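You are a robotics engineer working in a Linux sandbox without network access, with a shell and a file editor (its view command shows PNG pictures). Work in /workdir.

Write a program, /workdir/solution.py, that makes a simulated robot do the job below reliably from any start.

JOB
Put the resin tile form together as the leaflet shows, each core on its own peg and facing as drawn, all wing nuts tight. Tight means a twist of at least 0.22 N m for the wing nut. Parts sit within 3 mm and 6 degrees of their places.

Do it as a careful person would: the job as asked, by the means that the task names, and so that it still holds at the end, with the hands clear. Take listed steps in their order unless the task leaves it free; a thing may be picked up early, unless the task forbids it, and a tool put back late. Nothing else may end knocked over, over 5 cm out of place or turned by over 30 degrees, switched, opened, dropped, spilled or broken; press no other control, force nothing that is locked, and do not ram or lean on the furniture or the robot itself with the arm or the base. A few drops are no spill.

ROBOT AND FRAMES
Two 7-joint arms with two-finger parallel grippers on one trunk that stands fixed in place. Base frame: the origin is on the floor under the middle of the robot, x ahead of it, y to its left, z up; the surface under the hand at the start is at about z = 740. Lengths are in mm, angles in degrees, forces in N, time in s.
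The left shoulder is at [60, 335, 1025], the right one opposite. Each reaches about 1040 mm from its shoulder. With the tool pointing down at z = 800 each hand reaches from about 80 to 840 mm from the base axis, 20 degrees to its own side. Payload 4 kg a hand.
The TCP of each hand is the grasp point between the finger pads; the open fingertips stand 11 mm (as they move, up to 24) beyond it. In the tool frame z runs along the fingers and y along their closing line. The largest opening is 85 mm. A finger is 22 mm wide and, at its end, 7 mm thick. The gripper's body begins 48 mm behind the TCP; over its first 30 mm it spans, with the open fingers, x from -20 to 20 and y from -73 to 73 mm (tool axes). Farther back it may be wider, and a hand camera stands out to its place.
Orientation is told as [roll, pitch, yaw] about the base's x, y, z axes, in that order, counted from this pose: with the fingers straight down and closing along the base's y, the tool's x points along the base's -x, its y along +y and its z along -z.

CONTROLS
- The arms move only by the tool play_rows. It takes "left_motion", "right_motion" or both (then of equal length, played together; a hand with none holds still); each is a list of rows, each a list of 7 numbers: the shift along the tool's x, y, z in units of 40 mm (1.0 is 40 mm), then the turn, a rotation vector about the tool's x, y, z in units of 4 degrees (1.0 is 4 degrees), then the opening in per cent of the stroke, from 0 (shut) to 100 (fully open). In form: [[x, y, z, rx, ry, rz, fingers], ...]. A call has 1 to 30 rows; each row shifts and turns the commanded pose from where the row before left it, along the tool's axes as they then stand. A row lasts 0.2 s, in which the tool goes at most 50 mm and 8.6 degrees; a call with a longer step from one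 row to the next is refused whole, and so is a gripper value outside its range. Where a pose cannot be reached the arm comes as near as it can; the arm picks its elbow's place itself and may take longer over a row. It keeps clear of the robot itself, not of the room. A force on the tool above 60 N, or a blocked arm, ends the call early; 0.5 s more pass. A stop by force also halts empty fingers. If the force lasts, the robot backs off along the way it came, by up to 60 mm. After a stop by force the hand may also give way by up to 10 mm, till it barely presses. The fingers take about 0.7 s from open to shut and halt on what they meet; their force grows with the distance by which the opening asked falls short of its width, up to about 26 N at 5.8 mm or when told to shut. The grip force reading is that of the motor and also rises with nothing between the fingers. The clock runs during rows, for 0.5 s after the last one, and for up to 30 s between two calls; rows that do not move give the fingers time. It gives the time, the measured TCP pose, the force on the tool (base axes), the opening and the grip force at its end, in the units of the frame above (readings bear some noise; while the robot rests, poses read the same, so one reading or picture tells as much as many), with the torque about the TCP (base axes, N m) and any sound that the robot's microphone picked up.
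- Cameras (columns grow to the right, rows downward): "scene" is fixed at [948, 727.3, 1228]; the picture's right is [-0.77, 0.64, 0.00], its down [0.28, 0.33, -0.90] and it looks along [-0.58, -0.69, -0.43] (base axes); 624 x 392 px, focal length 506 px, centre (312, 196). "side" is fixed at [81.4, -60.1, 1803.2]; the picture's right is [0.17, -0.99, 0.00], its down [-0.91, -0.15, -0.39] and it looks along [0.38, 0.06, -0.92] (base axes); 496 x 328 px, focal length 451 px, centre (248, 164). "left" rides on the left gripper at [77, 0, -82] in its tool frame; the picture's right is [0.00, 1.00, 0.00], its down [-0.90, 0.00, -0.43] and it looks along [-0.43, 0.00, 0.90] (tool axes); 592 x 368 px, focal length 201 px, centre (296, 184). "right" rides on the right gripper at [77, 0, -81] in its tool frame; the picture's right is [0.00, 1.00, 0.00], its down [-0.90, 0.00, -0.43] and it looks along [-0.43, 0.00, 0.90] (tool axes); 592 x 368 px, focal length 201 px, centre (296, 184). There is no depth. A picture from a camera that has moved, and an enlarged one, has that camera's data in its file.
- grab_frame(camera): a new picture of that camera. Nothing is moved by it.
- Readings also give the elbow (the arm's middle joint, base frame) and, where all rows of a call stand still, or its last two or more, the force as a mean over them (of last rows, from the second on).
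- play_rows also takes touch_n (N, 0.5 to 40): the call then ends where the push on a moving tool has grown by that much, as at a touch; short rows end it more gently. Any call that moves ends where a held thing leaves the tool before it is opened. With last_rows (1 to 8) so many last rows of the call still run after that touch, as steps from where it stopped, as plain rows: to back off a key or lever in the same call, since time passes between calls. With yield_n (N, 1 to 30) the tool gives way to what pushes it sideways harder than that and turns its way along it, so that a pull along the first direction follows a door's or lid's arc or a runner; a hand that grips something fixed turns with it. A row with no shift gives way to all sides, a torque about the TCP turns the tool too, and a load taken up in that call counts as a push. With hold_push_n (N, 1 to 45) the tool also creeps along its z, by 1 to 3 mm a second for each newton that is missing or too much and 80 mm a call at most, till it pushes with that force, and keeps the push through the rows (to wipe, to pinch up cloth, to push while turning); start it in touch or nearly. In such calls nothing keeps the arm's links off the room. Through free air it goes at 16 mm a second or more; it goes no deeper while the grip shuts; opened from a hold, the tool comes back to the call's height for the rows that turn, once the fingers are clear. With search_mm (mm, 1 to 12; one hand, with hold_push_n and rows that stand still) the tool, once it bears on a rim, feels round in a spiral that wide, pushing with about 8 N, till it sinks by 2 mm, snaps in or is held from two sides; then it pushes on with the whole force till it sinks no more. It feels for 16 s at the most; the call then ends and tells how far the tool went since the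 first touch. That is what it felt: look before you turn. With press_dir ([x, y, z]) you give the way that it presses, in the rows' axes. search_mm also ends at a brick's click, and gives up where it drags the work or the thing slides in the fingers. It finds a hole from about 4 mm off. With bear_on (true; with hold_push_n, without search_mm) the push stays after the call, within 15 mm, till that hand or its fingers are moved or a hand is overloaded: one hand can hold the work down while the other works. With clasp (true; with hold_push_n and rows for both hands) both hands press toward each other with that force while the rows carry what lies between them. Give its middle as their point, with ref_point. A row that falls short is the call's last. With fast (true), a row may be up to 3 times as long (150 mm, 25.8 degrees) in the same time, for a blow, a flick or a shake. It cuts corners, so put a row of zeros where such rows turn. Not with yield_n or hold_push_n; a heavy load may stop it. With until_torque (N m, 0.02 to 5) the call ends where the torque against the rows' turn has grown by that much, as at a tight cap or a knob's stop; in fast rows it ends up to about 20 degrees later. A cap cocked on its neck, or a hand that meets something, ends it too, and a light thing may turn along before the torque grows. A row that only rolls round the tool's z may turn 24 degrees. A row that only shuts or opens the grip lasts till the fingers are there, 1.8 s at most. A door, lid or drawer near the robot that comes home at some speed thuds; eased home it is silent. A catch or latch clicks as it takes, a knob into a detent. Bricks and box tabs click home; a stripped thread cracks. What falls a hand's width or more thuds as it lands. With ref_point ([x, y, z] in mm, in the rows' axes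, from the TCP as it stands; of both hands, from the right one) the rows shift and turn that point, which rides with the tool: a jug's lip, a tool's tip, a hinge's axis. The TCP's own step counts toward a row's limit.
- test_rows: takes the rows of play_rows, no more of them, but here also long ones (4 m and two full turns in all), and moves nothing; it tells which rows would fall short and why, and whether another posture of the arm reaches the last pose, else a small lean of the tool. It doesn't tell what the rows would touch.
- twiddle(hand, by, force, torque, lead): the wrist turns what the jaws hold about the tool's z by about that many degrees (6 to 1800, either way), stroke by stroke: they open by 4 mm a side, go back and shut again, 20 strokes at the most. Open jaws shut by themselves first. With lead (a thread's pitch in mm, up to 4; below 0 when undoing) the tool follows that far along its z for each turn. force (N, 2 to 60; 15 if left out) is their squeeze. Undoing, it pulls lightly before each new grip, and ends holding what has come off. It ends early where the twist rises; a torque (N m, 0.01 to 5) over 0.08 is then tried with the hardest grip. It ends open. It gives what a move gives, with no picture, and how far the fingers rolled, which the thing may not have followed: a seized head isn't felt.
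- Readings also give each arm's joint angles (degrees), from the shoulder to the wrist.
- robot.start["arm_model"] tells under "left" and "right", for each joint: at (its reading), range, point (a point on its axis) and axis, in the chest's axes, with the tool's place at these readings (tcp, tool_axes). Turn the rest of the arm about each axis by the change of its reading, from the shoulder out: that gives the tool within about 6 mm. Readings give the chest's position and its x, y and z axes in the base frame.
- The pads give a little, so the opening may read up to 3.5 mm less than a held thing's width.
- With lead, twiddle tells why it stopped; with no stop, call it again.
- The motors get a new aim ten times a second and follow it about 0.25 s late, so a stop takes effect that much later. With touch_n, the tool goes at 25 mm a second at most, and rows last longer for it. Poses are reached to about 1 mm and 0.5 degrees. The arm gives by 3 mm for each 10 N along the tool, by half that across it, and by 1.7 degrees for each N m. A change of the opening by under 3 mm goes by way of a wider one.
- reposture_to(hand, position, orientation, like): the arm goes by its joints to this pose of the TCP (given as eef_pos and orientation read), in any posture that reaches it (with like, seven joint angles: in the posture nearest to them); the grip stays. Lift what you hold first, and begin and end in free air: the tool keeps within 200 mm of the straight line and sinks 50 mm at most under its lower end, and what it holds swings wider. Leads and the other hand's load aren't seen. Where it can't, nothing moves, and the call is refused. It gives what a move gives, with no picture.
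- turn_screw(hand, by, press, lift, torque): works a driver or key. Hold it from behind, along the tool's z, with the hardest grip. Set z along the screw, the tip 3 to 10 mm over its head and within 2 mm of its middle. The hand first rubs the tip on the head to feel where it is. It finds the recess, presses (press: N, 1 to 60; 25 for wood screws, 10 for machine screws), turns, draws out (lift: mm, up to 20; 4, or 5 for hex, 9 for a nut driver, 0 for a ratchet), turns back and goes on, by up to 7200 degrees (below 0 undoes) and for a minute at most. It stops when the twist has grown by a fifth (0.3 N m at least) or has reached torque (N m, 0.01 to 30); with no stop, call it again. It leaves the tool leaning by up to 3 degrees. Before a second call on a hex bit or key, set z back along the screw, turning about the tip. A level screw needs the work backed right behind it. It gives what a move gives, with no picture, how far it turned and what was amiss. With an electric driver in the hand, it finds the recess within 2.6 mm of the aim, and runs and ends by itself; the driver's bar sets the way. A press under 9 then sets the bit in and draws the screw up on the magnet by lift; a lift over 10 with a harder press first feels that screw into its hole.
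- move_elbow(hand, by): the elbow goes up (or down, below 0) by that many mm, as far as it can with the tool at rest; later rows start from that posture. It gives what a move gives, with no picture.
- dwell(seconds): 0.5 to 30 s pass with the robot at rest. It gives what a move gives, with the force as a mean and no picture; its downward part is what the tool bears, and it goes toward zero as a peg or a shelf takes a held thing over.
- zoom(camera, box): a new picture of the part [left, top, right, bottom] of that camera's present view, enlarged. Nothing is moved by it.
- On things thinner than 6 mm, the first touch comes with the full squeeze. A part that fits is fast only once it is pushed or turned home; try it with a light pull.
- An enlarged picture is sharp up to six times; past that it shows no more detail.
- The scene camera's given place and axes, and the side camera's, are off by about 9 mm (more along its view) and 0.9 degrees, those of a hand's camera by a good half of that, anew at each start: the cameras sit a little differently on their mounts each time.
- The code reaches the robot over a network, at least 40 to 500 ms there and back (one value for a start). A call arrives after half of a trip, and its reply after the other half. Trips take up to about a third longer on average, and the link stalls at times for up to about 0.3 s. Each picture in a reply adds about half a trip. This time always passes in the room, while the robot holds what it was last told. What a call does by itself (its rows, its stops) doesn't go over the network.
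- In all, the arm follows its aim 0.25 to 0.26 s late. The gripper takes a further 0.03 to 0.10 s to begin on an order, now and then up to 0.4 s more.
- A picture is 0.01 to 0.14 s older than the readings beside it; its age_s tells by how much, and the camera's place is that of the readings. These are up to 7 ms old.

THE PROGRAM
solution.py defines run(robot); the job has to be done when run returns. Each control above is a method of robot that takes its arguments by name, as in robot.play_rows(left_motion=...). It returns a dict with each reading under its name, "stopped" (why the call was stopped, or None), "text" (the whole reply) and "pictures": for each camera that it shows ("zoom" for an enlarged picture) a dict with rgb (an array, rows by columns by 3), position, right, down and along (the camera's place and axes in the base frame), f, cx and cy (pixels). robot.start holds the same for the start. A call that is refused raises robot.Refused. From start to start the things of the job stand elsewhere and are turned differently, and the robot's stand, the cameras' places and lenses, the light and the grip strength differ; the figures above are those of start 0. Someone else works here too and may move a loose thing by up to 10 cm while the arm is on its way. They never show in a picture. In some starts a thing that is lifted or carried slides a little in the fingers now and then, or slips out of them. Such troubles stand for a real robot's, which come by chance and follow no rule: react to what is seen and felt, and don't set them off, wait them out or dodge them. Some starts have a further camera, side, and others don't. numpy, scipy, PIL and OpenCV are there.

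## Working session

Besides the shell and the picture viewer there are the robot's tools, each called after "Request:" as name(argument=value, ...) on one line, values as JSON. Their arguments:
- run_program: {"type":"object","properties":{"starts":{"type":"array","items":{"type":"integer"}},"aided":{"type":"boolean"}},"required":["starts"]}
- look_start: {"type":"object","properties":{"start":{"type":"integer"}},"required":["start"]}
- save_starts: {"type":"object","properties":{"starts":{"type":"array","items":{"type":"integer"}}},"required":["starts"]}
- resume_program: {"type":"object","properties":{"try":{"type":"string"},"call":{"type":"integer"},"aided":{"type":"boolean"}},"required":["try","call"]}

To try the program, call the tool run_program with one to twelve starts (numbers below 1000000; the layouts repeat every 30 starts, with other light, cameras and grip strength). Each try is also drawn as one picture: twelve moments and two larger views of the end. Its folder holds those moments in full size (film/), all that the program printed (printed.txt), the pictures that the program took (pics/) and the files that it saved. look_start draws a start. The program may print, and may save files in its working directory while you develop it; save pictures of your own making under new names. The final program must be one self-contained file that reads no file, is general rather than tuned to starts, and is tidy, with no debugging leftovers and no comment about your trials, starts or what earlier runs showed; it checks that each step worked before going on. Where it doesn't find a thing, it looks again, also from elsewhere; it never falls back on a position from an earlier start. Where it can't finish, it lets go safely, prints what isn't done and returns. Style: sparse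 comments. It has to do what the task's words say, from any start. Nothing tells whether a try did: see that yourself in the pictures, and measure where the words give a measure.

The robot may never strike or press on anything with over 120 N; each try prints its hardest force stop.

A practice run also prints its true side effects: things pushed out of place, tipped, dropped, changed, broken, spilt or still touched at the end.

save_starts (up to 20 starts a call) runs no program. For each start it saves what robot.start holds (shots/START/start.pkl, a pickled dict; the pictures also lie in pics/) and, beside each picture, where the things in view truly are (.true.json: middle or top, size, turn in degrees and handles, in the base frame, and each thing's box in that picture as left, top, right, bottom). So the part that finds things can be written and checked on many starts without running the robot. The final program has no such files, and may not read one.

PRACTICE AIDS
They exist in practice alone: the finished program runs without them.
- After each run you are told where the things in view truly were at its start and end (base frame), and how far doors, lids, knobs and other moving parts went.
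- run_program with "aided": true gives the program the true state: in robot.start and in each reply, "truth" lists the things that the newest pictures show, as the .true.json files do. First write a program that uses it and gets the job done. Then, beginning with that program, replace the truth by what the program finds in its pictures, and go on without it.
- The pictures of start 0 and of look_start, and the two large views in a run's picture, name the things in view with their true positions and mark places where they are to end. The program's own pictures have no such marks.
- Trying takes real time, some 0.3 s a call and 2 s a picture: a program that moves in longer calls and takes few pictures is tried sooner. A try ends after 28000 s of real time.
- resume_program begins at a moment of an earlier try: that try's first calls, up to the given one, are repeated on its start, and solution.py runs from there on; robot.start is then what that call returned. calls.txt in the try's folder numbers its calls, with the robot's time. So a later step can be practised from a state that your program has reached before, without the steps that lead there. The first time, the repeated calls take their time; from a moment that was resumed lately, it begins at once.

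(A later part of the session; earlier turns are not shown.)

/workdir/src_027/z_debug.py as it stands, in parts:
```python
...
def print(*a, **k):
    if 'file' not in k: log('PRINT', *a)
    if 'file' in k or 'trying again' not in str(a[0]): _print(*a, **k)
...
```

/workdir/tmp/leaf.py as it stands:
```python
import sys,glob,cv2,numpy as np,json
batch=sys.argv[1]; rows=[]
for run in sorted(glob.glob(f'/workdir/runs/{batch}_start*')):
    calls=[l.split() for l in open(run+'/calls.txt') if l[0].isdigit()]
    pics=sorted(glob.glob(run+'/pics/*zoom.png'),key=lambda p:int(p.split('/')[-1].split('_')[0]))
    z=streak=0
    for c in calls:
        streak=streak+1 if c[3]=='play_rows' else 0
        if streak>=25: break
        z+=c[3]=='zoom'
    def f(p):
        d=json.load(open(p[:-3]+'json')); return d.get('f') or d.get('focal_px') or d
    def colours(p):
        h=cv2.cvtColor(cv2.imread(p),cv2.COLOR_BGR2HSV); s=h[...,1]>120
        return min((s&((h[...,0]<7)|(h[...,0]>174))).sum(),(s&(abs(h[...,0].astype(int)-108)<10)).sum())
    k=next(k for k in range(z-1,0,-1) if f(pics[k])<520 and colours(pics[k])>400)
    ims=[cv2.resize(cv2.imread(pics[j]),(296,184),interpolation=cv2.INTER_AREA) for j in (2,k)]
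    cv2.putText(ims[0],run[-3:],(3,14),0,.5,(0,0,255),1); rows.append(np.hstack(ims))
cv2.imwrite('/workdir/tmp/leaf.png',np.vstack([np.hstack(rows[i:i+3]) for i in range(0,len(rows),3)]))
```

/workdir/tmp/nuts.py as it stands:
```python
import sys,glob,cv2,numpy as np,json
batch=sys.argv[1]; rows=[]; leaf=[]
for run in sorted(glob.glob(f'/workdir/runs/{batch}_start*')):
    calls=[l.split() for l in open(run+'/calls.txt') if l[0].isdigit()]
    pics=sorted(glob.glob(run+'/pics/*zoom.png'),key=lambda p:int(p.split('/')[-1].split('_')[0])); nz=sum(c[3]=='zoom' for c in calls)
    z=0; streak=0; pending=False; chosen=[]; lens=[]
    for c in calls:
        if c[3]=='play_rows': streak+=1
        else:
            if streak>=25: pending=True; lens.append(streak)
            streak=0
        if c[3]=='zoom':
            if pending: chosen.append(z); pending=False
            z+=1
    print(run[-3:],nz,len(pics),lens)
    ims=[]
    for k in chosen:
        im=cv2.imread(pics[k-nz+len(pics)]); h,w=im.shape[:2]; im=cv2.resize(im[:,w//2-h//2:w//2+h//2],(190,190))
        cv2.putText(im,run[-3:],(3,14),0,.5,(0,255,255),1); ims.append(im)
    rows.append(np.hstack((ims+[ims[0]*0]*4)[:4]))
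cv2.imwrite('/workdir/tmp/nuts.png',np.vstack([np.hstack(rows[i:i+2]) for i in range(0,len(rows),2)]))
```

```bash
cd /workdir && python tmp/nuts.py 027 ; python tmp/leaf.py 027; ls runs/027_start191 runs/027_start191/film; ls runs/027_start191/pics | wc -l; cat runs/027_start191/printed.txt
```

```text
181 203 203 [65, 64, 65, 65]
184 186 186 [63, 64, 64, 63]
186 220 220 [63, 64, 66, 65]
187 188 188 [63, 65, 66, 64]
188 217 217 [65, 64, 65, 64]
190 249 249 [63, 92, 66, 64]
191 298 298 [64, 64, 65, 65]
192 221 221 [65, 66, 64, 65]
199 192 192 [67, 107, 67, 66]
203 221 221 [65, 101, 69, 66]
206 233 233 [66, 68, 65, 68]
209 232 232 [66, 65, 68, 66]
runs/027_start191:
calls.txt
film
film.png
pics
printed.txt
solution.py

runs/027_start191/film:
00_0s.png
01_49s.png
02_138s.png
03_225s.png
04_444s.png
05_691s.png
06_967s.png
07_1207s.png
08_1651s.png
09_2036s.png
10_2634s.png
11_2915s.png
604
wall: the fingers are empty; trying again
wall: stopped in row 1 (right hand): the held thing left the tool; the commanded pose is now the measured one; trying again
divider: stopped in row 25 (right hand): the held thing left the tool; the commanded pose is now the measured one; trying again
divider: stopped in row 16 (right hand): the held thing left the tool; the commanded pose is now the measured one; trying again
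yellow core: stopped in row 13 (right hand): the held thing left the tool; the commanded pose is now the measured one; trying again
The form is put together and the wing nuts are tight.
```

View /workdir/runs/027_start191/film.png

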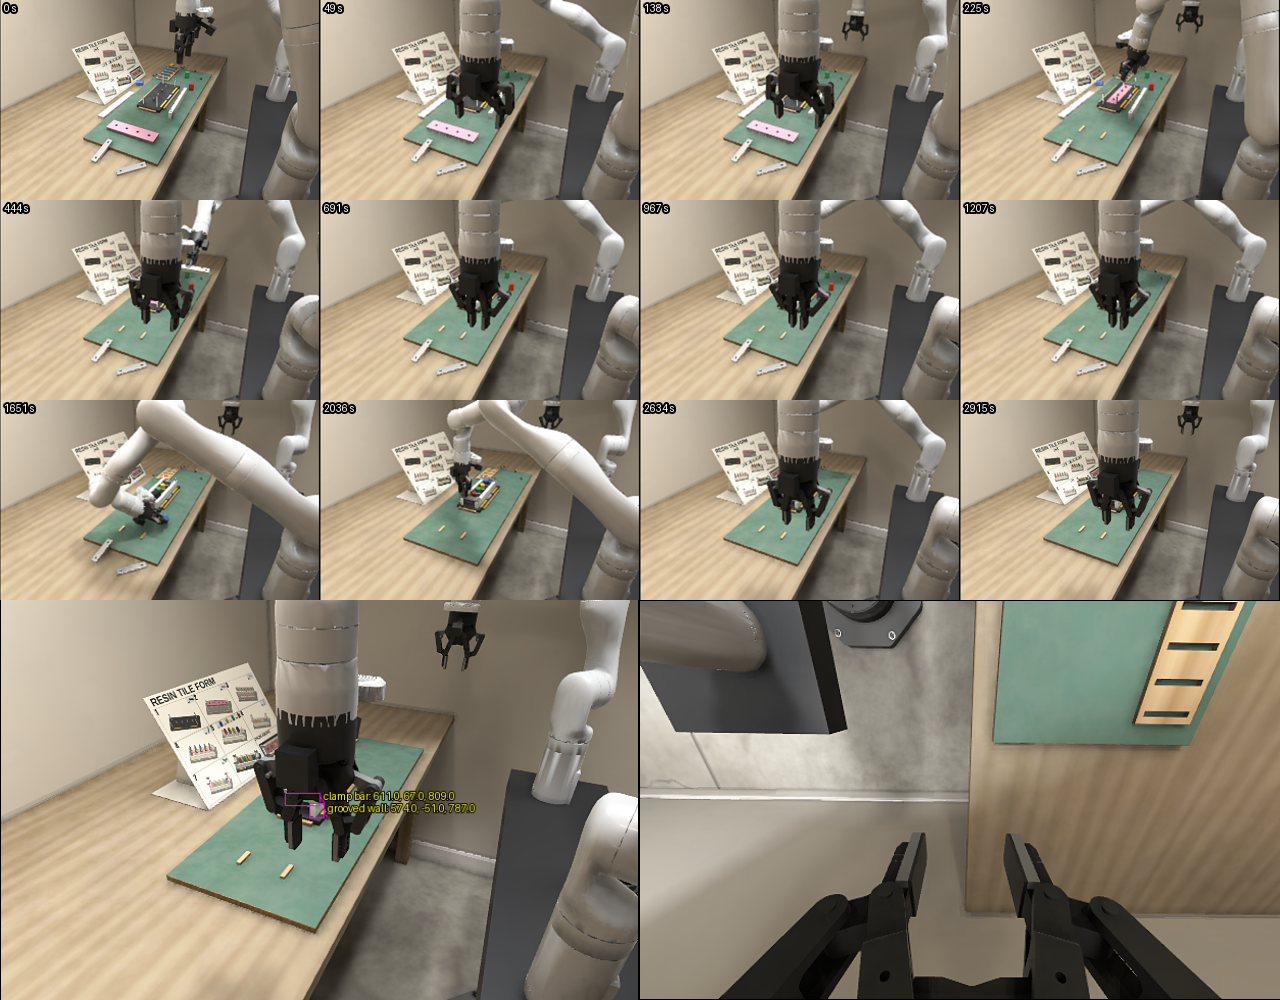

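```bash
cd /workdir && cat src/h_job.py
```

```text
# ---------------------------------------------------------------- the job

ATTEMPTS, SCANS = 20, 4
NUDGES = 1.2 * np.array([ORIGIN, X, -X, Y, -Y])
HUB, PAST_WINGS = 15, 45
PEG_PLAY = 22
TIGHT = 0.47  # N m; a noisy reading ends the turn early, so this lies well above the 0.22 asked for


class Assembly(Handler):
    def goals(self, thing, place):
        """The poses in which the thing may go to its place, and the kind of turn that each is."""
        shape = thing.shape
        if len(thing.tried) >= shape.keys:
            thing.tried.clear()
            thing.misses += 1
        turns = np.array(spins(Z, 12)) if shape is NUT else shape.symmetries
        goals = self.plate.T @ place @ pose(NUDGES[thing.misses % len(NUDGES)] * (shape is WALL), turns)
        kinds = np.arange(len(turns)) % shape.keys
        wanted = ~np.isin(kinds, list(thing.tried))
        return goals[wanted], kinds[wanted]

    def sits(self, thing, place):
        T = inverse(self.plate.T @ place) @ thing.T
        if thing.shape is NUT:
            return np.hypot(*T[:2, 3]) < 2.7 and -3 < T[2, 3] < 14 and angle(T[:3, 2], Z) < 12
        turned = thing.offset(self.plate.T @ place)[1]
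        return np.hypot(*T[:2, 3]) < 3.3 and abs(T[2, 3]) < 2.5 and turned < min(5, 250 / thing.shape.radius)

    def got_there(self, thing, place):
        """Whether a thing that was last near its place is seen to sit in it."""
        goal = Thing(thing.shape, self.plate.T @ place)
        if thing.shape is NUT or not within(goal.centre, 40)(thing.centre):
            return False
        seen = fit(goal.shape, goal.T, self.close_views(goal, 14), self.others(thing), (3, 2, 1))
        log('got there?', seen.score, P(inverse(goal.T) @ seen.T), truth(seen))  #dbg
        if seen.score < 0.62 or not self.sits(seen, place):
            return False
        thing.T = seen.T
        return True

    def choose(self, shape, place):
        """A loose part of this shape; first of all one that is on the plate already."""
        if not self.loose(shape) and self.scans < SCANS:
            self.scans += 1
            self.discover(shape, self.scan(0.25 * (-1) ** self.scans), LIKELY - 0.02 * self.scans)
        if not self.loose(shape):
            raise Trouble('it is nowhere to be seen')

        def rank(thing):
            x, y, z = apply(inverse(self.plate.T), thing.centre)
            return (thing.score < SURE, not (abs(x) < 70 and abs(y) < 150 and z > 0), thing.moves == 0,
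                    np.hypot(x - place[0, 3], y - place[1, 3]))
        return min(self.loose(shape), key=rank)

    def insert(self, arm, goal, entry):
        """Returns whether the held thing went all the way down; a nut goes as far as the thread."""
        thing = arm.held
        short = self.lower(arm, goal, entry, 2.5 if thing.shape.radius > 40 else 4, 2.5)
        doubtful, enough = (9.5, 10.5) if thing.shape is NUT else (1.5, min(entry / 4, 5))
        may_search = short < entry - 5 or (thing.shape is not WALL and (thing.shape.keys == 1 or thing.misses))
        if short > doubtful and may_search:
            arm.feel_for_hole()
            short = arm.load[2, 3] - goal[2, 3]
            log('searched', P(inverse(goal) @ arm.load), F(arm), arm.reading['stopped'])  #dbg
        if short < enough and thing.shape is ROUND:
            self.centre_turn(arm, goal)
        return short < enough

    def centre_turn(self, arm, goal):
        """Turns a core that looks the same all round to the middle of the play on its peg."""
        for sense in (1, -1) * 3:
            start = arm.tool
            arm.spin(goal[:3, 3], PEG_PLAY * sense, 1.5, until_torque=0.06)
            swept = apart(start, arm.tool)[1]
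            log('play', sense, swept)  #dbg
            if swept > PEG_PLAY - 3:
                break
        arm.spin(goal[:3, 3], -sense * swept / 2, 3)

    def confirm(self, arm, thing, place, target):
        """Whether the thing that the hand has just left sits in its place; it may have pushed the form aside."""
        shape, middle = thing.shape, self.plate.T[:3] @ place[:, 3]
        views = arm.pictures(shape, thing.T, 8)
        expected = thing.T if shape is NUT else pose(middle, target[:3, :3])
        seen = fit(shape, expected, views, self.others(thing), (1.5, 1), FLAT)
        log('confirm', seen.score, P(inverse(target) @ seen.T), truth(seen), pic=(views, [seen], self.others(thing)))  #dbg
        if seen.score > 0.5:
            thing.T = seen.T
        if seen.score < 0.5 or not within(middle, 1.5)(thing.centre):
            self.measure_form()
        return seen.score > 0.5 and self.sits(thing, place)

    def seat(self, arm, place, entry):
        """Brings the held thing to its place; returns whether it was then seen to sit there."""
        thing, shape = arm.held, arm.held.shape
        for _ in range(len(NUDGES) if shape is WALL else shape.keys + 2):
            goals, kinds = self.goals(thing, place)
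            plan = self.bring(arm, lambda planner: planner.goal_targets(goals))
            if not plan.arm:
                break
            log('goal', plan.choice, plan.cost, P(plan.target @ arm.grasp))  #dbg
            if self.insert(arm, plan.target, entry):
                self.release(arm)
                return self.confirm(arm, thing, place, plan.target)
            thing.tried.add(kinds[plan.choice])
            self.lift(arm, entry + 10 + plan.target[2, 3] - arm.load[2, 3])
        else:
            self.shunned.append(plan.target @ arm.grasp)
        self.put_down(arm)
        self.measure_form()
        return False

    def attempt(self, thing, place, entry):
        """Brings a thing to its place, or nearer to where that can be done; returns whether it sits."""
        if self.got_there(thing, place):
            return True
        self.inspect(thing)
        if self.sits(thing, place):
            return True
        plan = self.planner(thing).plan(self.goals(thing, place)[0])
        if not plan.arm:
            self.drag(thing)
            return False
        log('plan', plan.arm.name, plan.cost, plan.choice, 'grasp', P(plan.grasp), plan.width, 'tool', P(thing.T @ plan.grasp @ plan.slant))  #dbg
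        self.pick(thing, plan)
        arm = plan.arm
        if plan.choice is None:
            if nearest_rest(thing.shape, plan.target)[1] > 10 and (thing.shape is WALL or thing.moves > 1):
                arm = self.hand_over(arm)
            self.put_down(arm)
            return False
        return self.seat(arm, place, entry)

    def between_grooves(self, place):
        """A divider's place as the walls now stand, which have play on their studs."""
        _, y, z = place[:3, 3]
        pairs = (apply(inverse(self.plate.T) @ wall.T, [y * X, -y * X]) for wall in self.walls)
        a, b = sorted((pair[np.abs(pair[:, 1] - y).argmin(), :2] for pair in pairs), key=lambda groove: groove[0])
        return pose([*(a + b) / 2, z], turn(swing(X, [*(b - a), 0])))

    def install(self, shape, nominal, entry):
        """entry is how far above its place a part first meets its pegs, studs or grooves."""
        self.shunned, self.scans = [], 0
        for _ in range(ATTEMPTS):
            log('=====', shape.name, nominal[:3, 3], _)  #dbg
            try:
                self.recover()
                place = self.between_grooves(nominal) if shape is DIVIDER else nominal
                thing = self.choose(shape, place)
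                if self.attempt(thing, place, entry) and (shape is not NUT or self.tighten(thing, place)):
                    self.placed.append(thing)
                    thing.views = []
                    return
            except self.troubles as trouble:
                print(f'{shape.name}: {trouble}; trying again')
        raise Trouble(f'a {shape.name} could not be put in its place')

    def tighten(self, nut, place):
        """Screws down a nut that is on its stud; returns whether it is down and tight."""
        seat = (self.plate.T @ place)[:3, 3]
        centre = seat + (fingertip(HUB) - 6.5) * Z
        arm = min(self.arms, key=lambda arm: arm.reach(pose(centre, tool_turn(ORIGIN, np.arange(0, 360, 30)))).min()
                  + (apart(arm.aim, arm.home)[0] < 20))
        wings = np.degrees(np.arctan2(nut.T[1, 0], nut.T[0, 0]))
        arm.opening, tight = PAST_WINGS, False
        for stroke in range(30):
            tools = pose(centre, tool_turn(ORIGIN, wings + np.array([0, 180])))
            tool = tools[np.abs(arm.posture(tools)[3] + 45).argmin()]
            if stroke:
                arm.go(tool, spin=23, fast=True)
                if apart(arm.tool, tool)[0] > 1.2:
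                    arm.take_bearings()
                    arm.go(tool)
            else:
                self.travel(arm, shifted(tool, 30 * Z))
                if arm.feel(tool, Z, range(27, 14, -3), range(12, -1, -3), 4):
                    break
            idle = arm.torque
            arm.grip(0)
            if abs(arm.width - HUB) > 4:
                log('hub missed', arm.width)  #dbg
                break
            if arm.screw(np.clip(125 - arm.twist, 30, 180), 15, until_torque=0.14):
                tight = self.torque_up(arm, idle)
            log('stroke', stroke, arm.twist, arm.width, P(inverse(self.plate.T @ place) @ arm.tool), F(arm), arm.read('elbow').round())  #dbg
            wings = lean_and_yaw(arm.tool[:3, :3])[1]
            arm.grip(PAST_WINGS)
            if tight:
                break
        arm.grip(PAST_WINGS)
        arm.withdraw(STANDOFF)
        nut.T = pose(seat, turn(wings * Z))
        self.inspect(nut)
        log('nut', tight, P(inverse(self.plate.T @ place) @ nut.T))  #dbg
        return tight and np.linalg.norm(nut.centre - seat) < 2.8

    def torque_up(self, arm, idle):
        """Turns on slowly; returns whether the nut then stands still under the full twist."""
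        for _ in range(5):
            before, room = arm.tool, 165 - arm.twist
            if room < 8:
                break
            stopped = arm.screw(min(room, 58), 2, until_torque=max(TIGHT + idle - arm.torque, 0.2))
            log(' slow', arm.twist, lean_and_yaw(arm.tool[:3, :3])[1], arm.width, stopped, idle, F(arm))  #dbg
            if stopped and apart(before, arm.tool)[1] < 3:
                return True
        return False

    def steps(self, cores):
        """The leaflet's steps in their order: shape, place and entry height of each part."""
        yield LINER, pose(4 * Z, turn(90 * Z)), 18
        self.measure_form()
        for side in (1, -1):
            yield WALL, pose([36 * side, 0, 17], turn(90 * side * Z)), STUD_TOP
        self.measure_form()
        for groove in GROOVES:
            yield DIVIDER, pose([0, groove, 21]), 26
        self.measure_form()
        for core, place in cores.items():
            yield core, place, 10
        self.measure_form()
        for side in (1, -1):
            yield BAR, pose([0, 117 * side, 39]), 23
        self.measure_form()
        for x, y in STUDS:
            yield NUT, pose([x, y, NUT_SEAT]), 13

    def clear(self):
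        """Lets go of everything and takes the hands away."""
        steps = [functools.partial(step, arm) for step in (self.let_go, self.park) for arm in self.arms]
        for step in (self.recover, self.recover, *steps):
            try:
                step()
            except self.troubles as trouble:
                print(f'While clearing the hands: {trouble}')

    def report(self):
        missing = collections.Counter(PARTS) - collections.Counter(thing.shape for thing in self.placed)
        parts = ', '.join(f'{count} x {shape.name}' for shape, count in missing.items())
        print(f'Not done: {parts}.' if missing else 'The form is put together and the wing nuts are tight.')


def run(robot):
    assembly = Assembly(robot)
    try:
        for step in assembly.steps(assembly.set_up()):
            assembly.install(*step)
    except assembly.troubles as trouble:
        print(f'Stopped: {trouble}')
    assembly.clear()
    assembly.report()
```

```bash
cd /workdir && grep -n -B2 -A14 "^WALL\|def wall" src/b_shapes.py | head -80; ls runs/027_start191/pics | tail -20; cat tmp/leaf.py; grep -h "at the end" -r runs/025*/ 2>/dev/null | head -2
```

```text
174-wall_outline = [(-129.9, 8), (-129.9, -8), (129.9, -8), (129.9, 8)] + [
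175-    (x + dx, y) for x in GROOVES for dx, y in ((3.7, 8), (3.7, 3), (-3.7, 3), (-3.7, 8))]
176:WALL = Shape('wall', [Prism(wall_outline, -16.6, 16.6, wall_holes, wall_holes)], colour='grey',
177-             symmetries=spins(Y, 2), rests=[np.eye(3), turn(90 * X), turn(-90 * X)], topples=12,
178-             pinches=[Pinch(Y, 16, ORIGIN, (20, 0, 17), (0, 25, -25, 50, -50, 75, -75)),
179-                      Pinch(Z, 34, ORIGIN, (20, 8, 0), (0, 40, -40, 80, -80))])
180-
181-DIVIDER = Shape('divider', [Prism(rectangle(63.8, 5.9), -12.8, 12.8)], colour='grey', symmetries=FLIPS,
182-                rests=[np.eye(3), turn(90 * X)], topples=0,
183-                pinches=[Pinch(Y, 6, ORIGIN, (16, 0, 13), (0, 16)), Pinch(X, 64, ORIGIN, (0, 3, 13)),
184-                         Pinch(Z, 26, ORIGIN, (12, 3, 0), (0, 20))])
185-
186-bar_holes = [circle(4.05, x) for x in (36, -36)]
187-bar_outline = [3 * heading(90 * k + a)[:2] + c for k, c in enumerate(rectangle(93.6, 15.6)) for a in (0, 30, 60, 90)]
188-BAR = Shape('clamp bar', [Prism(bar_outline, -4.85, 4.85, bar_holes, bar_holes)], symmetries=FLIPS,
189-            rests=[np.eye(3), turn(90 * X)], topples=50,
190-            pinches=[Pinch(Y, 22, ORIGIN, (13, 0, 5), (0, 18, -18, 35, -35)),
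948_zoom.json
948_zoom.png
951_zoom.json
951_zoom.png
956_zoom.json
956_zoom.png
964_zoom.json
964_zoom.png
973_zoom.json
973_zoom.png
976_zoom.json
976_zoom.png
981_zoom.json
981_zoom.png
988_zoom.json
988_zoom.png
995_zoom.json
995_zoom.png
998_zoom.json
998_zoom.png
import sys,glob,cv2,numpy as np,json
batch=sys.argv[1]; rows=[]
for run in sorted(glob.glob(f'/workdir/runs/{batch}_start*')):
    calls=[l.split() for l in open(run+'/calls.txt') if l[0].isdigit()]
    pics=sorted(glob.glob(run+'/pics/*zoom.png'),key=lambda p:int(p.split('/')[-1].split('_')[0]))
    z=streak=0
    for c in calls:
        streak=streak+1 if c[3]=='play_rows' else 0
        if streak>=25: break
        z+=c[3]=='zoom'
    def f(p):
        d=json.load(open(p[:-3]+'json')); return d.get('f') or d.get('focal_px') or d
    def colours(p):
        h=cv2.cvtColor(cv2.imread(p),cv2.COLOR_BGR2HSV); s=h[...,1]>120
        return min((s&((h[...,0]<7)|(h[...,0]>174))).sum(),(s&(abs(h[...,0].astype(int)-108)<10)).sum())
    k=next(k for k in range(z-1,0,-1) if f(pics[k])<520 and colours(pics[k])>400)
    ims=[cv2.resize(cv2.imread(pics[j]),(296,184),interpolation=cv2.INTER_AREA) for j in (2,k)]
    cv2.putText(ims[0],run[-3:],(3,14),0,.5,(0,0,255),1); rows.append(np.hstack(ims))
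cv2.imwrite('/workdir/tmp/leaf.png',np.vstack([np.hstack(rows[i:i+3]) for i in range(0,len(rows),3)]))
```

View /workdir/tmp/nuts.png

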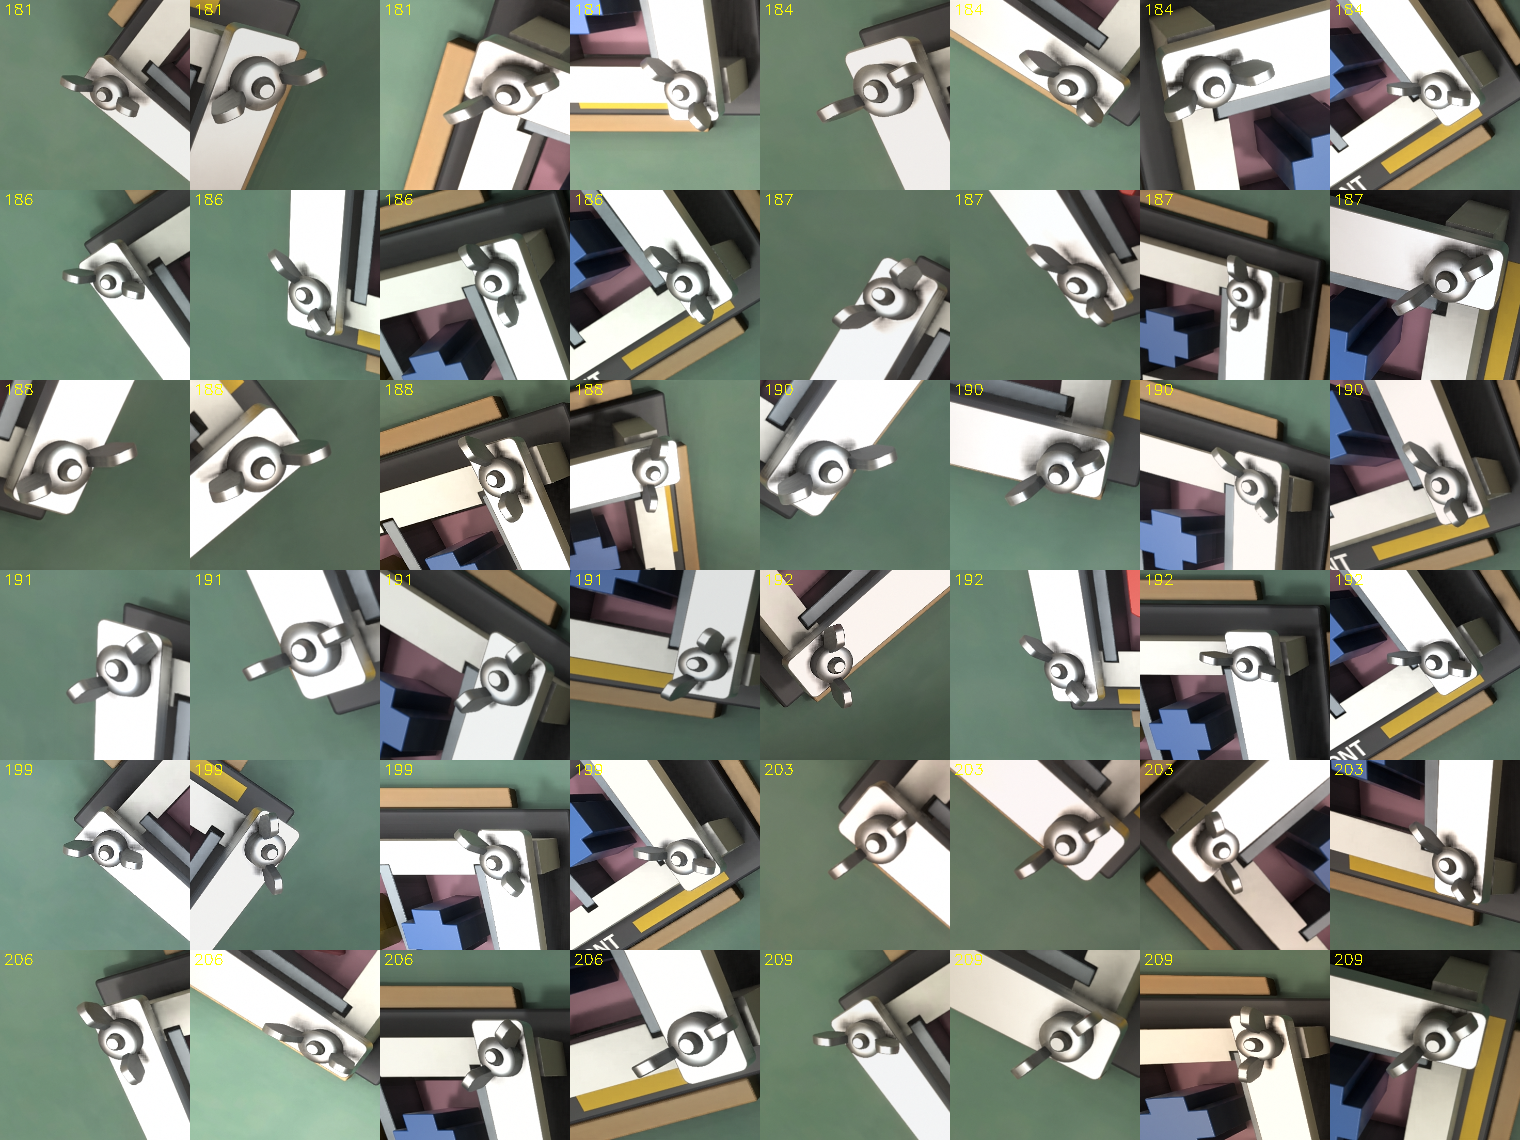

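View /workdir/tmp/leaf.png

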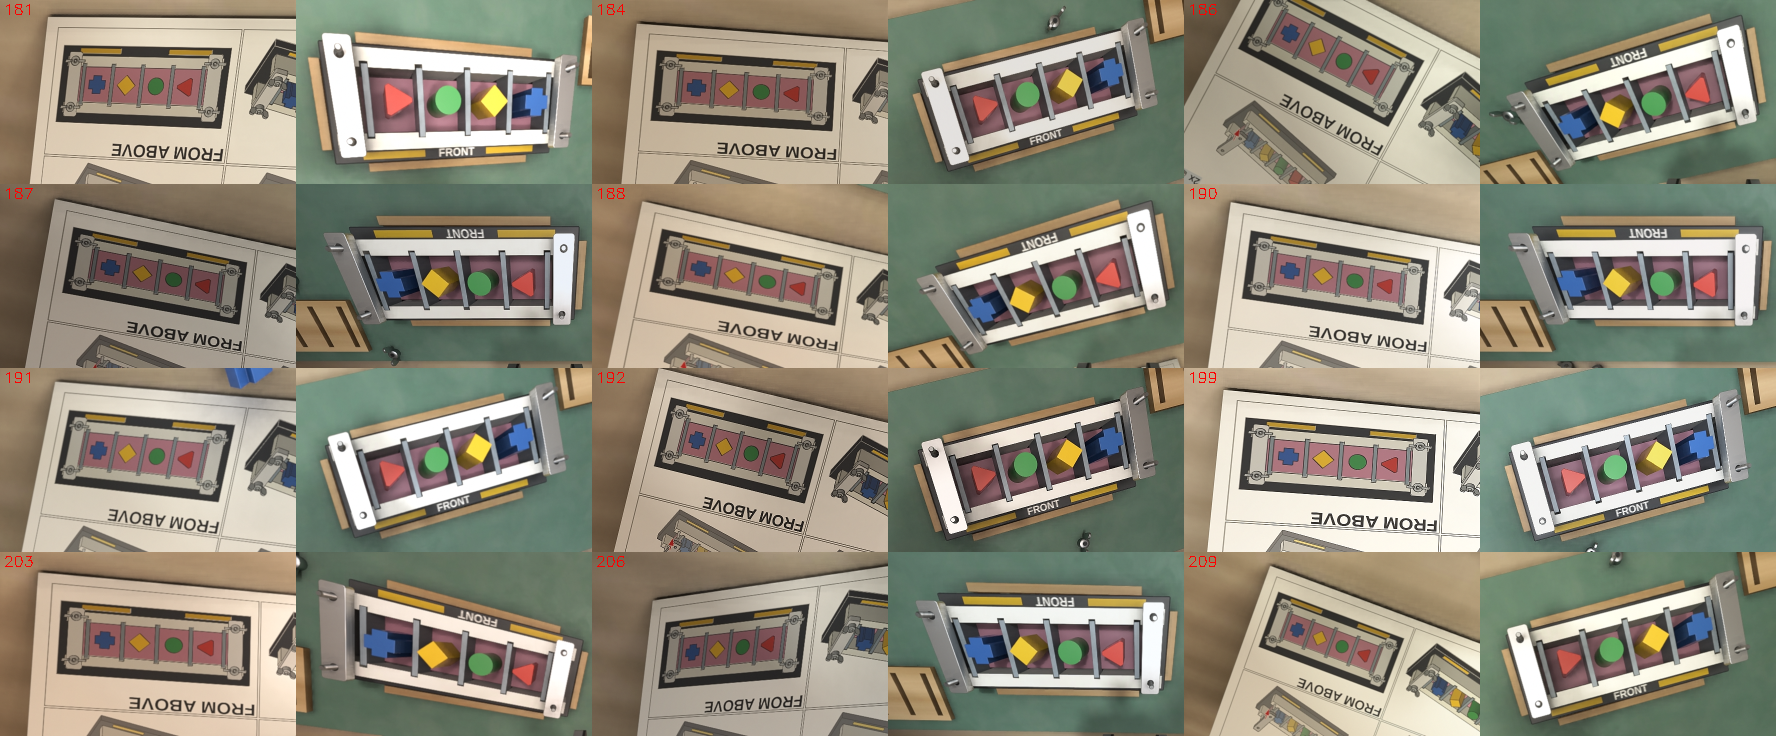

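```bash
cd /workdir && python - <<'E'
import glob,cv2,numpy as np
run='runs/027_start191'
pics=sorted(glob.glob(run+'/pics/*.png'),key=lambda p:int(p.split('/')[-1].split('_')[0]))
print(len(pics))
sel=pics[28:98]
ims=[]
for p in sel:
    im=cv2.resize(cv2.imread(p),(190,120),interpolation=cv2.INTER_AREA); cv2.putText(im,p.split('/')[-1][:-4],(2,12),0,.4,(0,0,255),1); ims.append(im)
cv2.imwrite('tmp/w191.png',np.vstack([np.hstack(ims[i:i+10]) for i in range(0,70,10)]))
E
sed -n 165,180p src/b_shapes.py
```

```text
302
prints = [rectangle(121, 51.8, *PLAN[:2])] + [rectangle(*size, 0, -11.7) for size in ((401, 88), (134, 263), (401, 263))]
LEAFLET = Shape('leaflet', [Prism(rectangle(420, 301.5), -4, 0, prints, worth=(1, 1, 0))],
                [block((-213, 213), (-163, 153), (-40, 0))], rests=[turn(60 * X)])

liner_holes = [rectangle(9.7, 9.7, x) for x in PEGS]
LINER = Shape('liner', [Prism(rectangle(212, 54), -3.7, 3.7, liner_holes, liner_holes)], colour='pink',
              symmetries=FLIPS, pinches=[Pinch(Y, 54, ORIGIN, (20, 0, 4), (0, 40))], topples=30)

wall_holes = [circle(3.6, x) for x in (117, -117)]
wall_outline = [(-129.9, 8), (-129.9, -8), (129.9, -8), (129.9, 8)] + [
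    (x + dx, y) for x in GROOVES for dx, y in ((3.7, 8), (3.7, 3), (-3.7, 3), (-3.7, 8))]
WALL = Shape('wall', [Prism(wall_outline, -16.6, 16.6, wall_holes, wall_holes)], colour='grey',
             symmetries=spins(Y, 2), rests=[np.eye(3), turn(90 * X), turn(-90 * X)], topples=12,
             pinches=[Pinch(Y, 16, ORIGIN, (20, 0, 17), (0, 25, -25, 50, -50, 75, -75)),
                      Pinch(Z, 34, ORIGIN, (20, 8, 0), (0, 40, -40, 80, -80))])
```

View /workdir/tmp/w191.png

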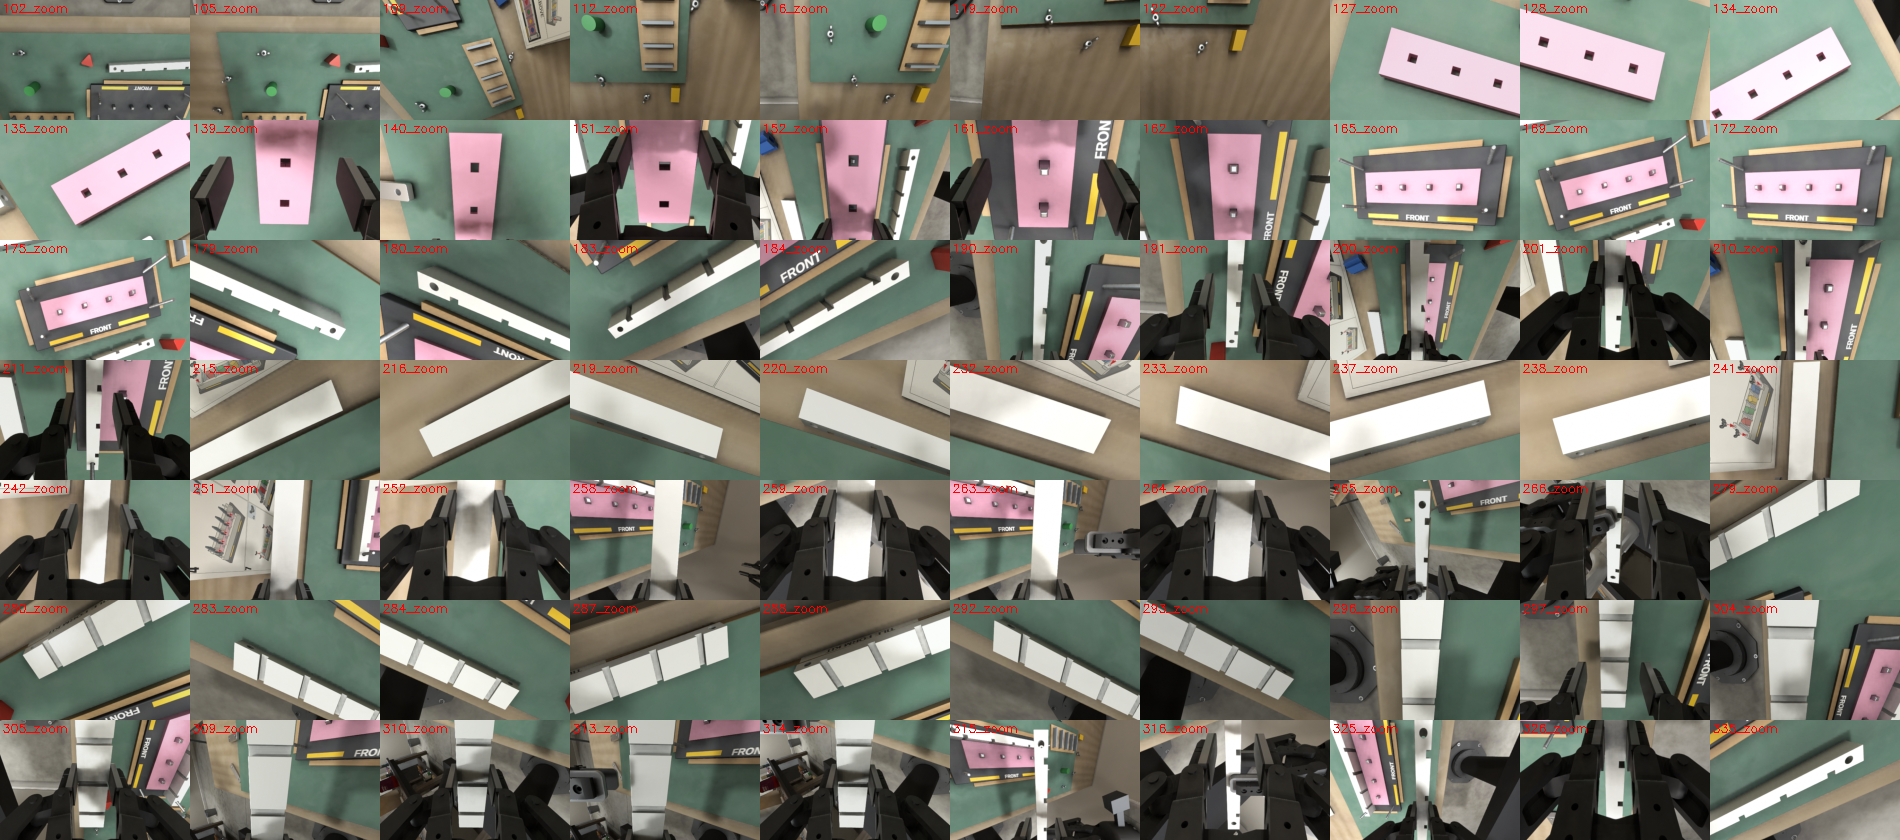

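```bash
cd /workdir && python - <<'E'
import cv2,numpy as np
run='runs/027_start191/pics/'
ims=[cv2.resize(cv2.imread(run+f'{k}_zoom.png'),(592,368)) for k in (279,280,287,296,304,180,333,179,184)]
cv2.imwrite('tmp/w191.png',np.vstack([np.hstack(ims[i:i+3]) for i in range(0,9,3)]))
E
cat tmp/x_twist.py; cat tmp/tw.py; cat build.py
```

```text
def MAIN(robot):
    A = Assembly(robot)
    try:
        for step in A.steps(A.set_up()):
            A.install(*step)
    except A.troubles as trouble:
        print(f'Stopped: {trouble}')
    A.clear()
    A.report()
    for nut in [t for t in A.placed if t.shape is NUT]:
        seat = min(apply(A.plate.T, [(x, y, NUT_SEAT) for x, y in STUDS]), key=lambda p: np.linalg.norm(p - nut.centre))
        centre = seat + (fingertip(HUB) - 6.5) * Z
        arm = min(A.arms, key=lambda arm: arm.reach(pose(centre, tool_turn(ORIGIN, np.arange(0, 360, 30)))).min() + (apart(arm.aim, arm.home)[0] < 20))
        wings = np.degrees(np.arctan2(nut.T[1, 0], nut.T[0, 0]))
        tools = pose(centre, tool_turn(ORIGIN, wings + np.array([0, 180])))
        tool = tools[np.abs(arm.posture(tools)[3] + 30).argmin()]
        arm.opening = PAST_WINGS
        A.travel(arm, shifted(tool, 30 * Z))
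        arm.feel(tool, Z, range(27, 14, -3), range(12, -1, -3), 4)
        idle = []
        for _ in range(6):
            arm.play([arm.row()] * 2); idle.append(arm.torque)
        arm.grip(0)
        yaw0, curve = lean_and_yaw(arm.tool[:3, :3])[1], []
        for k in range(60):
            arm.play([arm.row(ORIGIN, (4 if k < 4 else 1) * Z)] + [arm.row()] * 2)
            curve.append((wrap(yaw0 - lean_and_yaw(arm.tool[:3, :3])[1]), arm.torque - np.mean(idle)))
            if sum(t > 0.22 for _, t in curve) >= 12 or curve[-1][1] > 0.55: break
        log('TWIST', ' '.join(f'{a:.0f}:{t:.2f}' for a, t in curve))
        arm.grip(PAST_WINGS); arm.withdraw(STANDOFF)
        A.inspect(nut)
        log('WINGS moved', (wings - np.degrees(np.arctan2(nut.T[1, 0], nut.T[0, 0])) + 90) % 180 - 90)
    A.clear()
import glob,re,sys,numpy as np
rows=[]
for f in sorted(glob.glob(f'/workdir/runs/{sys.argv[1]}_*/log.txt')):
    L=open(f).read().splitlines(); tw=[l for l in L if 'TWIST' in l]; mv=[float(l.split()[-1]) for l in L if 'WINGS' in l]
    ns=[];n=0
    for l in L:
        n+=' slow ' in l
        if ' nut True' in l: ns.append(n); n=0
    for l,m,n in zip(tw,mv,ns):
        c=np.array([[float(v) for v in p.split(':')] for p in l.split()[2:]])
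        x=c[:,0]-(c[-1,0]-m); k=x>=0
        rows.append((f[-11:-8],n,m,c[-1,0]-m,x[k],c[k,1],c[:,1].max()))
X=np.concatenate([r[4]-r[4].mean() for r in rows if len(r[4])]); Y=np.concatenate([r[5]-r[5].mean() for r in rows if len(r[4])]); s=X@Y/(X@X)
print('slope',round(s,4),'noise',round(np.std(Y-s*X),3))
est=[(r[5]-s*r[4]).mean() if len(r[4]) else r[6] for r in rows]
print(' '.join(f'{r[0]}/{r[1]}:{e:.2f}({r[2]:.0f}@{r[3]:.0f})' for r,e in zip(rows,est)))
print('mean',np.mean(est).round(3),'sd',np.std(est).round(3),'min',np.min(est).round(3),'peak',max(r[6] for r in rows))
"""build.py final | debug [extra.py]"""
import sys, re, glob
src = ''.join(open(f).read().rstrip('\n') + '\n\n' for f in sorted(glob.glob('/workdir/src/[a-h]_*.py'))).rstrip('\n') + '\n'
if sys.argv[1] == 'final':
    src = ''.join(l for l in src.splitlines(True) if not l.rstrip().endswith('#dbg'))
else:
    src += open('/workdir/src/z_debug.py').read() + ''.join(open(f).read() for f in sys.argv[2:])
compile(src, 'solution.py', 'exec')
open('/workdir/solution.py', 'w').write(src)
print(len(src.splitlines()), 'lines')
[ WARN:0@0.042] global loadsave.cpp:275 findDecoder imread_('runs/027_start191/pics/333_zoom.png'): can't open/read file: check file path/integrity
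Traceback (most recent call last):
  File "<stdin>", line 3, in <module>
cv2.error: OpenCV(4.12.0) /io/opencv/modules/imgproc/src/resize.cpp:4208: error: (-215:Assertion failed) !ssize.empty() in function 'resize'
```

View /workdir/tmp/w191.png

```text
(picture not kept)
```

```bash
cd /workdir && python - <<'E'
import cv2,numpy as np,glob
run='runs/027_start191/pics/'
last=sorted(glob.glob(run+'33?_zoom.png'))[0]
ims=[cv2.resize(cv2.imread(p),(592,368)) for p in [run+f'{k}_zoom.png' for k in (279,280,287,296,304,180,179,184)]+[last]]
cv2.imwrite('tmp/w191b.png',np.vstack([np.hstack(ims[i:i+3]) for i in range(0,9,3)]))
E
grep -il "crack" runs/027_*/calls.txt runs/027_*/printed.txt; tail -5 runs/027_start181/calls.txt; grep -n "crack\|sound" src/*.py | head; cat src/z_debug.py
```

```text
1086 1770.4 s test_rows
1087 1772.6 s play_rows
1088 1772.7 s zoom
1089 1774.0 s test_rows
1090 1777.5 s play_rows
src/z_debug.py:65:                if 'sound' in key or 'heard' in key or 'microphone' in key: log('SOUND', r[key])

# ---- debug
import os, pickle, time, sys
LEVEL_V = 2
CLOCK = {'t': 0.0, 'n': 0, 'truth': [], 'pics': 0, 't0': time.time(), 'calls': 0}
np.set_printoptions(precision=2, suppress=True, linewidth=250)
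LOGF = open('log.txt', 'w')
NAMES = {'floor liner': LINER, 'grooved wall': WALL, 'clamp bar': BAR, 'divider': DIVIDER, 'wing nut': NUT, 'red triangle core': TRIANGLE, 'green round core': ROUND, 'yellow diamond core': DIAMOND, 'blue cross core': CROSS}
def fmt(a):
    if isinstance(a, (float, np.floating)): return f'{a:.2f}'
    if isinstance(a, (tuple, list)): return '(' + ' '.join(fmt(x) for x in a) + ')'
    if isinstance(a, np.ndarray): return '[' + ' '.join(fmt(x) for x in a) + ']' if a.ndim else fmt(float(a))
    return str(a)
def V3(v, d=1): return '[' + ' '.join(f'{x:.{d}f}' for x in v) + ']'
def P(T):
    R = T[:3, :3]
    if R[2, 2] < -0.3:
        lean, yaw = lean_and_yaw(R); return f'{V3(T[:3, 3])}v{V3(lean[:2], 0)}{yaw:.0f}'
    lean = swing(Z, R[:, 2]); L = turn(-lean) @ R
    return f'{V3(T[:3, 3])}^{V3(lean[:2])}{np.degrees(np.arctan2(L[1, 0], L[0, 0])):.1f}'
def D(tool, A, B):
    R = tool[:3, :3]; return V3(R.T @ (B[:3, 3] - A[:3, 3])) + V3(R.T @ turn_vector(B[:3, :3] @ A[:3, :3].T))
def F(arm): return 'F' + V3(arm.read('ft_force')) + 'T' + V3(arm.read('wrist_torque'), 2)
def truth(thing, tool=None):
    ts = [t for t in CLOCK['truth'] if NAMES.get(t['name']) is thing.shape]
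    if not ts: return ''
    t = min(ts, key=lambda t: np.linalg.norm(t['centre'] - thing.centre)); d = t['centre'] - thing.centre
    return f"true{V3(d if tool is None else tool[:3, :3].T @ d)}y{t['yaw']:.0f}t{t['tilt']}"
def overlay(view, things, others):
    im = view.rgb.copy()
    for k, t in enumerate(things):
        for v, e in in_sight(t.shape, t.T, [view], others):
            m = view.match(e, t.T[None]); uv = view.project(apply(t.T, e[:, 0]))
            for p, w, c in zip(uv, m.weight[0], m.credit(0.5)[0]):
                if w > 0: cv2.circle(im, tuple(int(x) for x in np.rint(p)), 1, ((0, 255, 255) if c > 0.5 else (255, 0, 255)) if k == 0 else (255, 255, 0), -1 if k == 0 else 1)
    return im
def pack(v): return dict(jpg=cv2.imencode('.png', v.rgb)[1], f=v.f, middle=v.middle, tool=v.tool, arm=v.arm.name, mount=v.arm.mount, error=v.arm.mount_error, w=v.fingers.shape.bounds[1, 1])
def log(*a, v=1, pic=None, **k):
    if v > 5: return
    tag = ''
    if pic and pic[0]:
        CLOCK['n'] += 1; tag = f" #{CLOCK['n']}"
        ims = [overlay(view, pic[1], pic[2] if len(pic) > 2 else ()) for view in pic[0][:4]]
        cv2.imwrite(f"d{CLOCK['n']:03d}.jpg", np.hstack(ims)[..., ::-1], [1, 88])
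        if KEEP: pickle.dump(dict(what=a[0], views=[pack(x) for x in pic[0]], things=[(t.shape.name, t.T) for t in pic[1]], others=[(t.shape.name, t.T) for t in (pic[2] if len(pic) > 2 else ())], truth=CLOCK['truth']), open(f"d{CLOCK['n']:03d}.pkl", 'wb'))
    print(f"{CLOCK['t']:.0f} {'  ' * (v - 1)}" + ' '.join(fmt(x) for x in a) + tag, file=LOGF, flush=True)
def keep(name, views, bench):
    CLOCK['n'] += 1
    pickle.dump(dict(views=[pack(x) for x in views], others=[(t.shape.name, t.T) for t in bench.things], truth=CLOCK['start']), open(f"{name}{CLOCK['n']:03d}.pkl", 'wb'))
_print = print
def print(*a, **k):
    if 'file' not in k: log('PRINT', *a)
    if 'file' in k or 'trying again' not in str(a[0]): _print(*a, **k)
class Spy:
    def __init__(s, robot):
        s.r, s.start, s.Refused = robot, robot.start, robot.Refused; CLOCK['start'] = robot.start.get('truth', [])
    def __getattr__(s, name):
        def call(**k):
            t0 = time.time(); r = getattr(s.r, name)(**k); CLOCK['calls'] += 1; CLOCK[name] = CLOCK.get(name, 0) + time.time() - t0
            if 't' in r: CLOCK['t'] = r['t']
            if CLOCK['t'] > 4300 or time.time() - CLOCK['t0'] > 8000: raise RuntimeError('time cap')
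            if r.get('truth'): CLOCK['truth'] = r['truth']
            if r.get('stopped'): log('stop', f"call {CLOCK['calls']}", r['stopped'][:170], v=2)
            for key in r:
                if 'sound' in key or 'heard' in key or 'microphone' in key: log('SOUND', r[key])
            return r
        return call
KEEP = True
_run = run
def run(robot):
    import traceback
    try: MAIN(Spy(robot))
    except Exception:
        log(traceback.format_exc()); _print(traceback.format_exc()[-900:])
    log('END real', time.time() - CLOCK['t0'], 'calls', CLOCK['calls'], 'cpu', time.process_time(), 'rss', __import__('resource').getrusage(0).ru_maxrss // 1024, {k: round(CLOCK.get(k, 0)) for k in ('play_rows', 'test_rows', 'zoom')})
MAIN = _run
```

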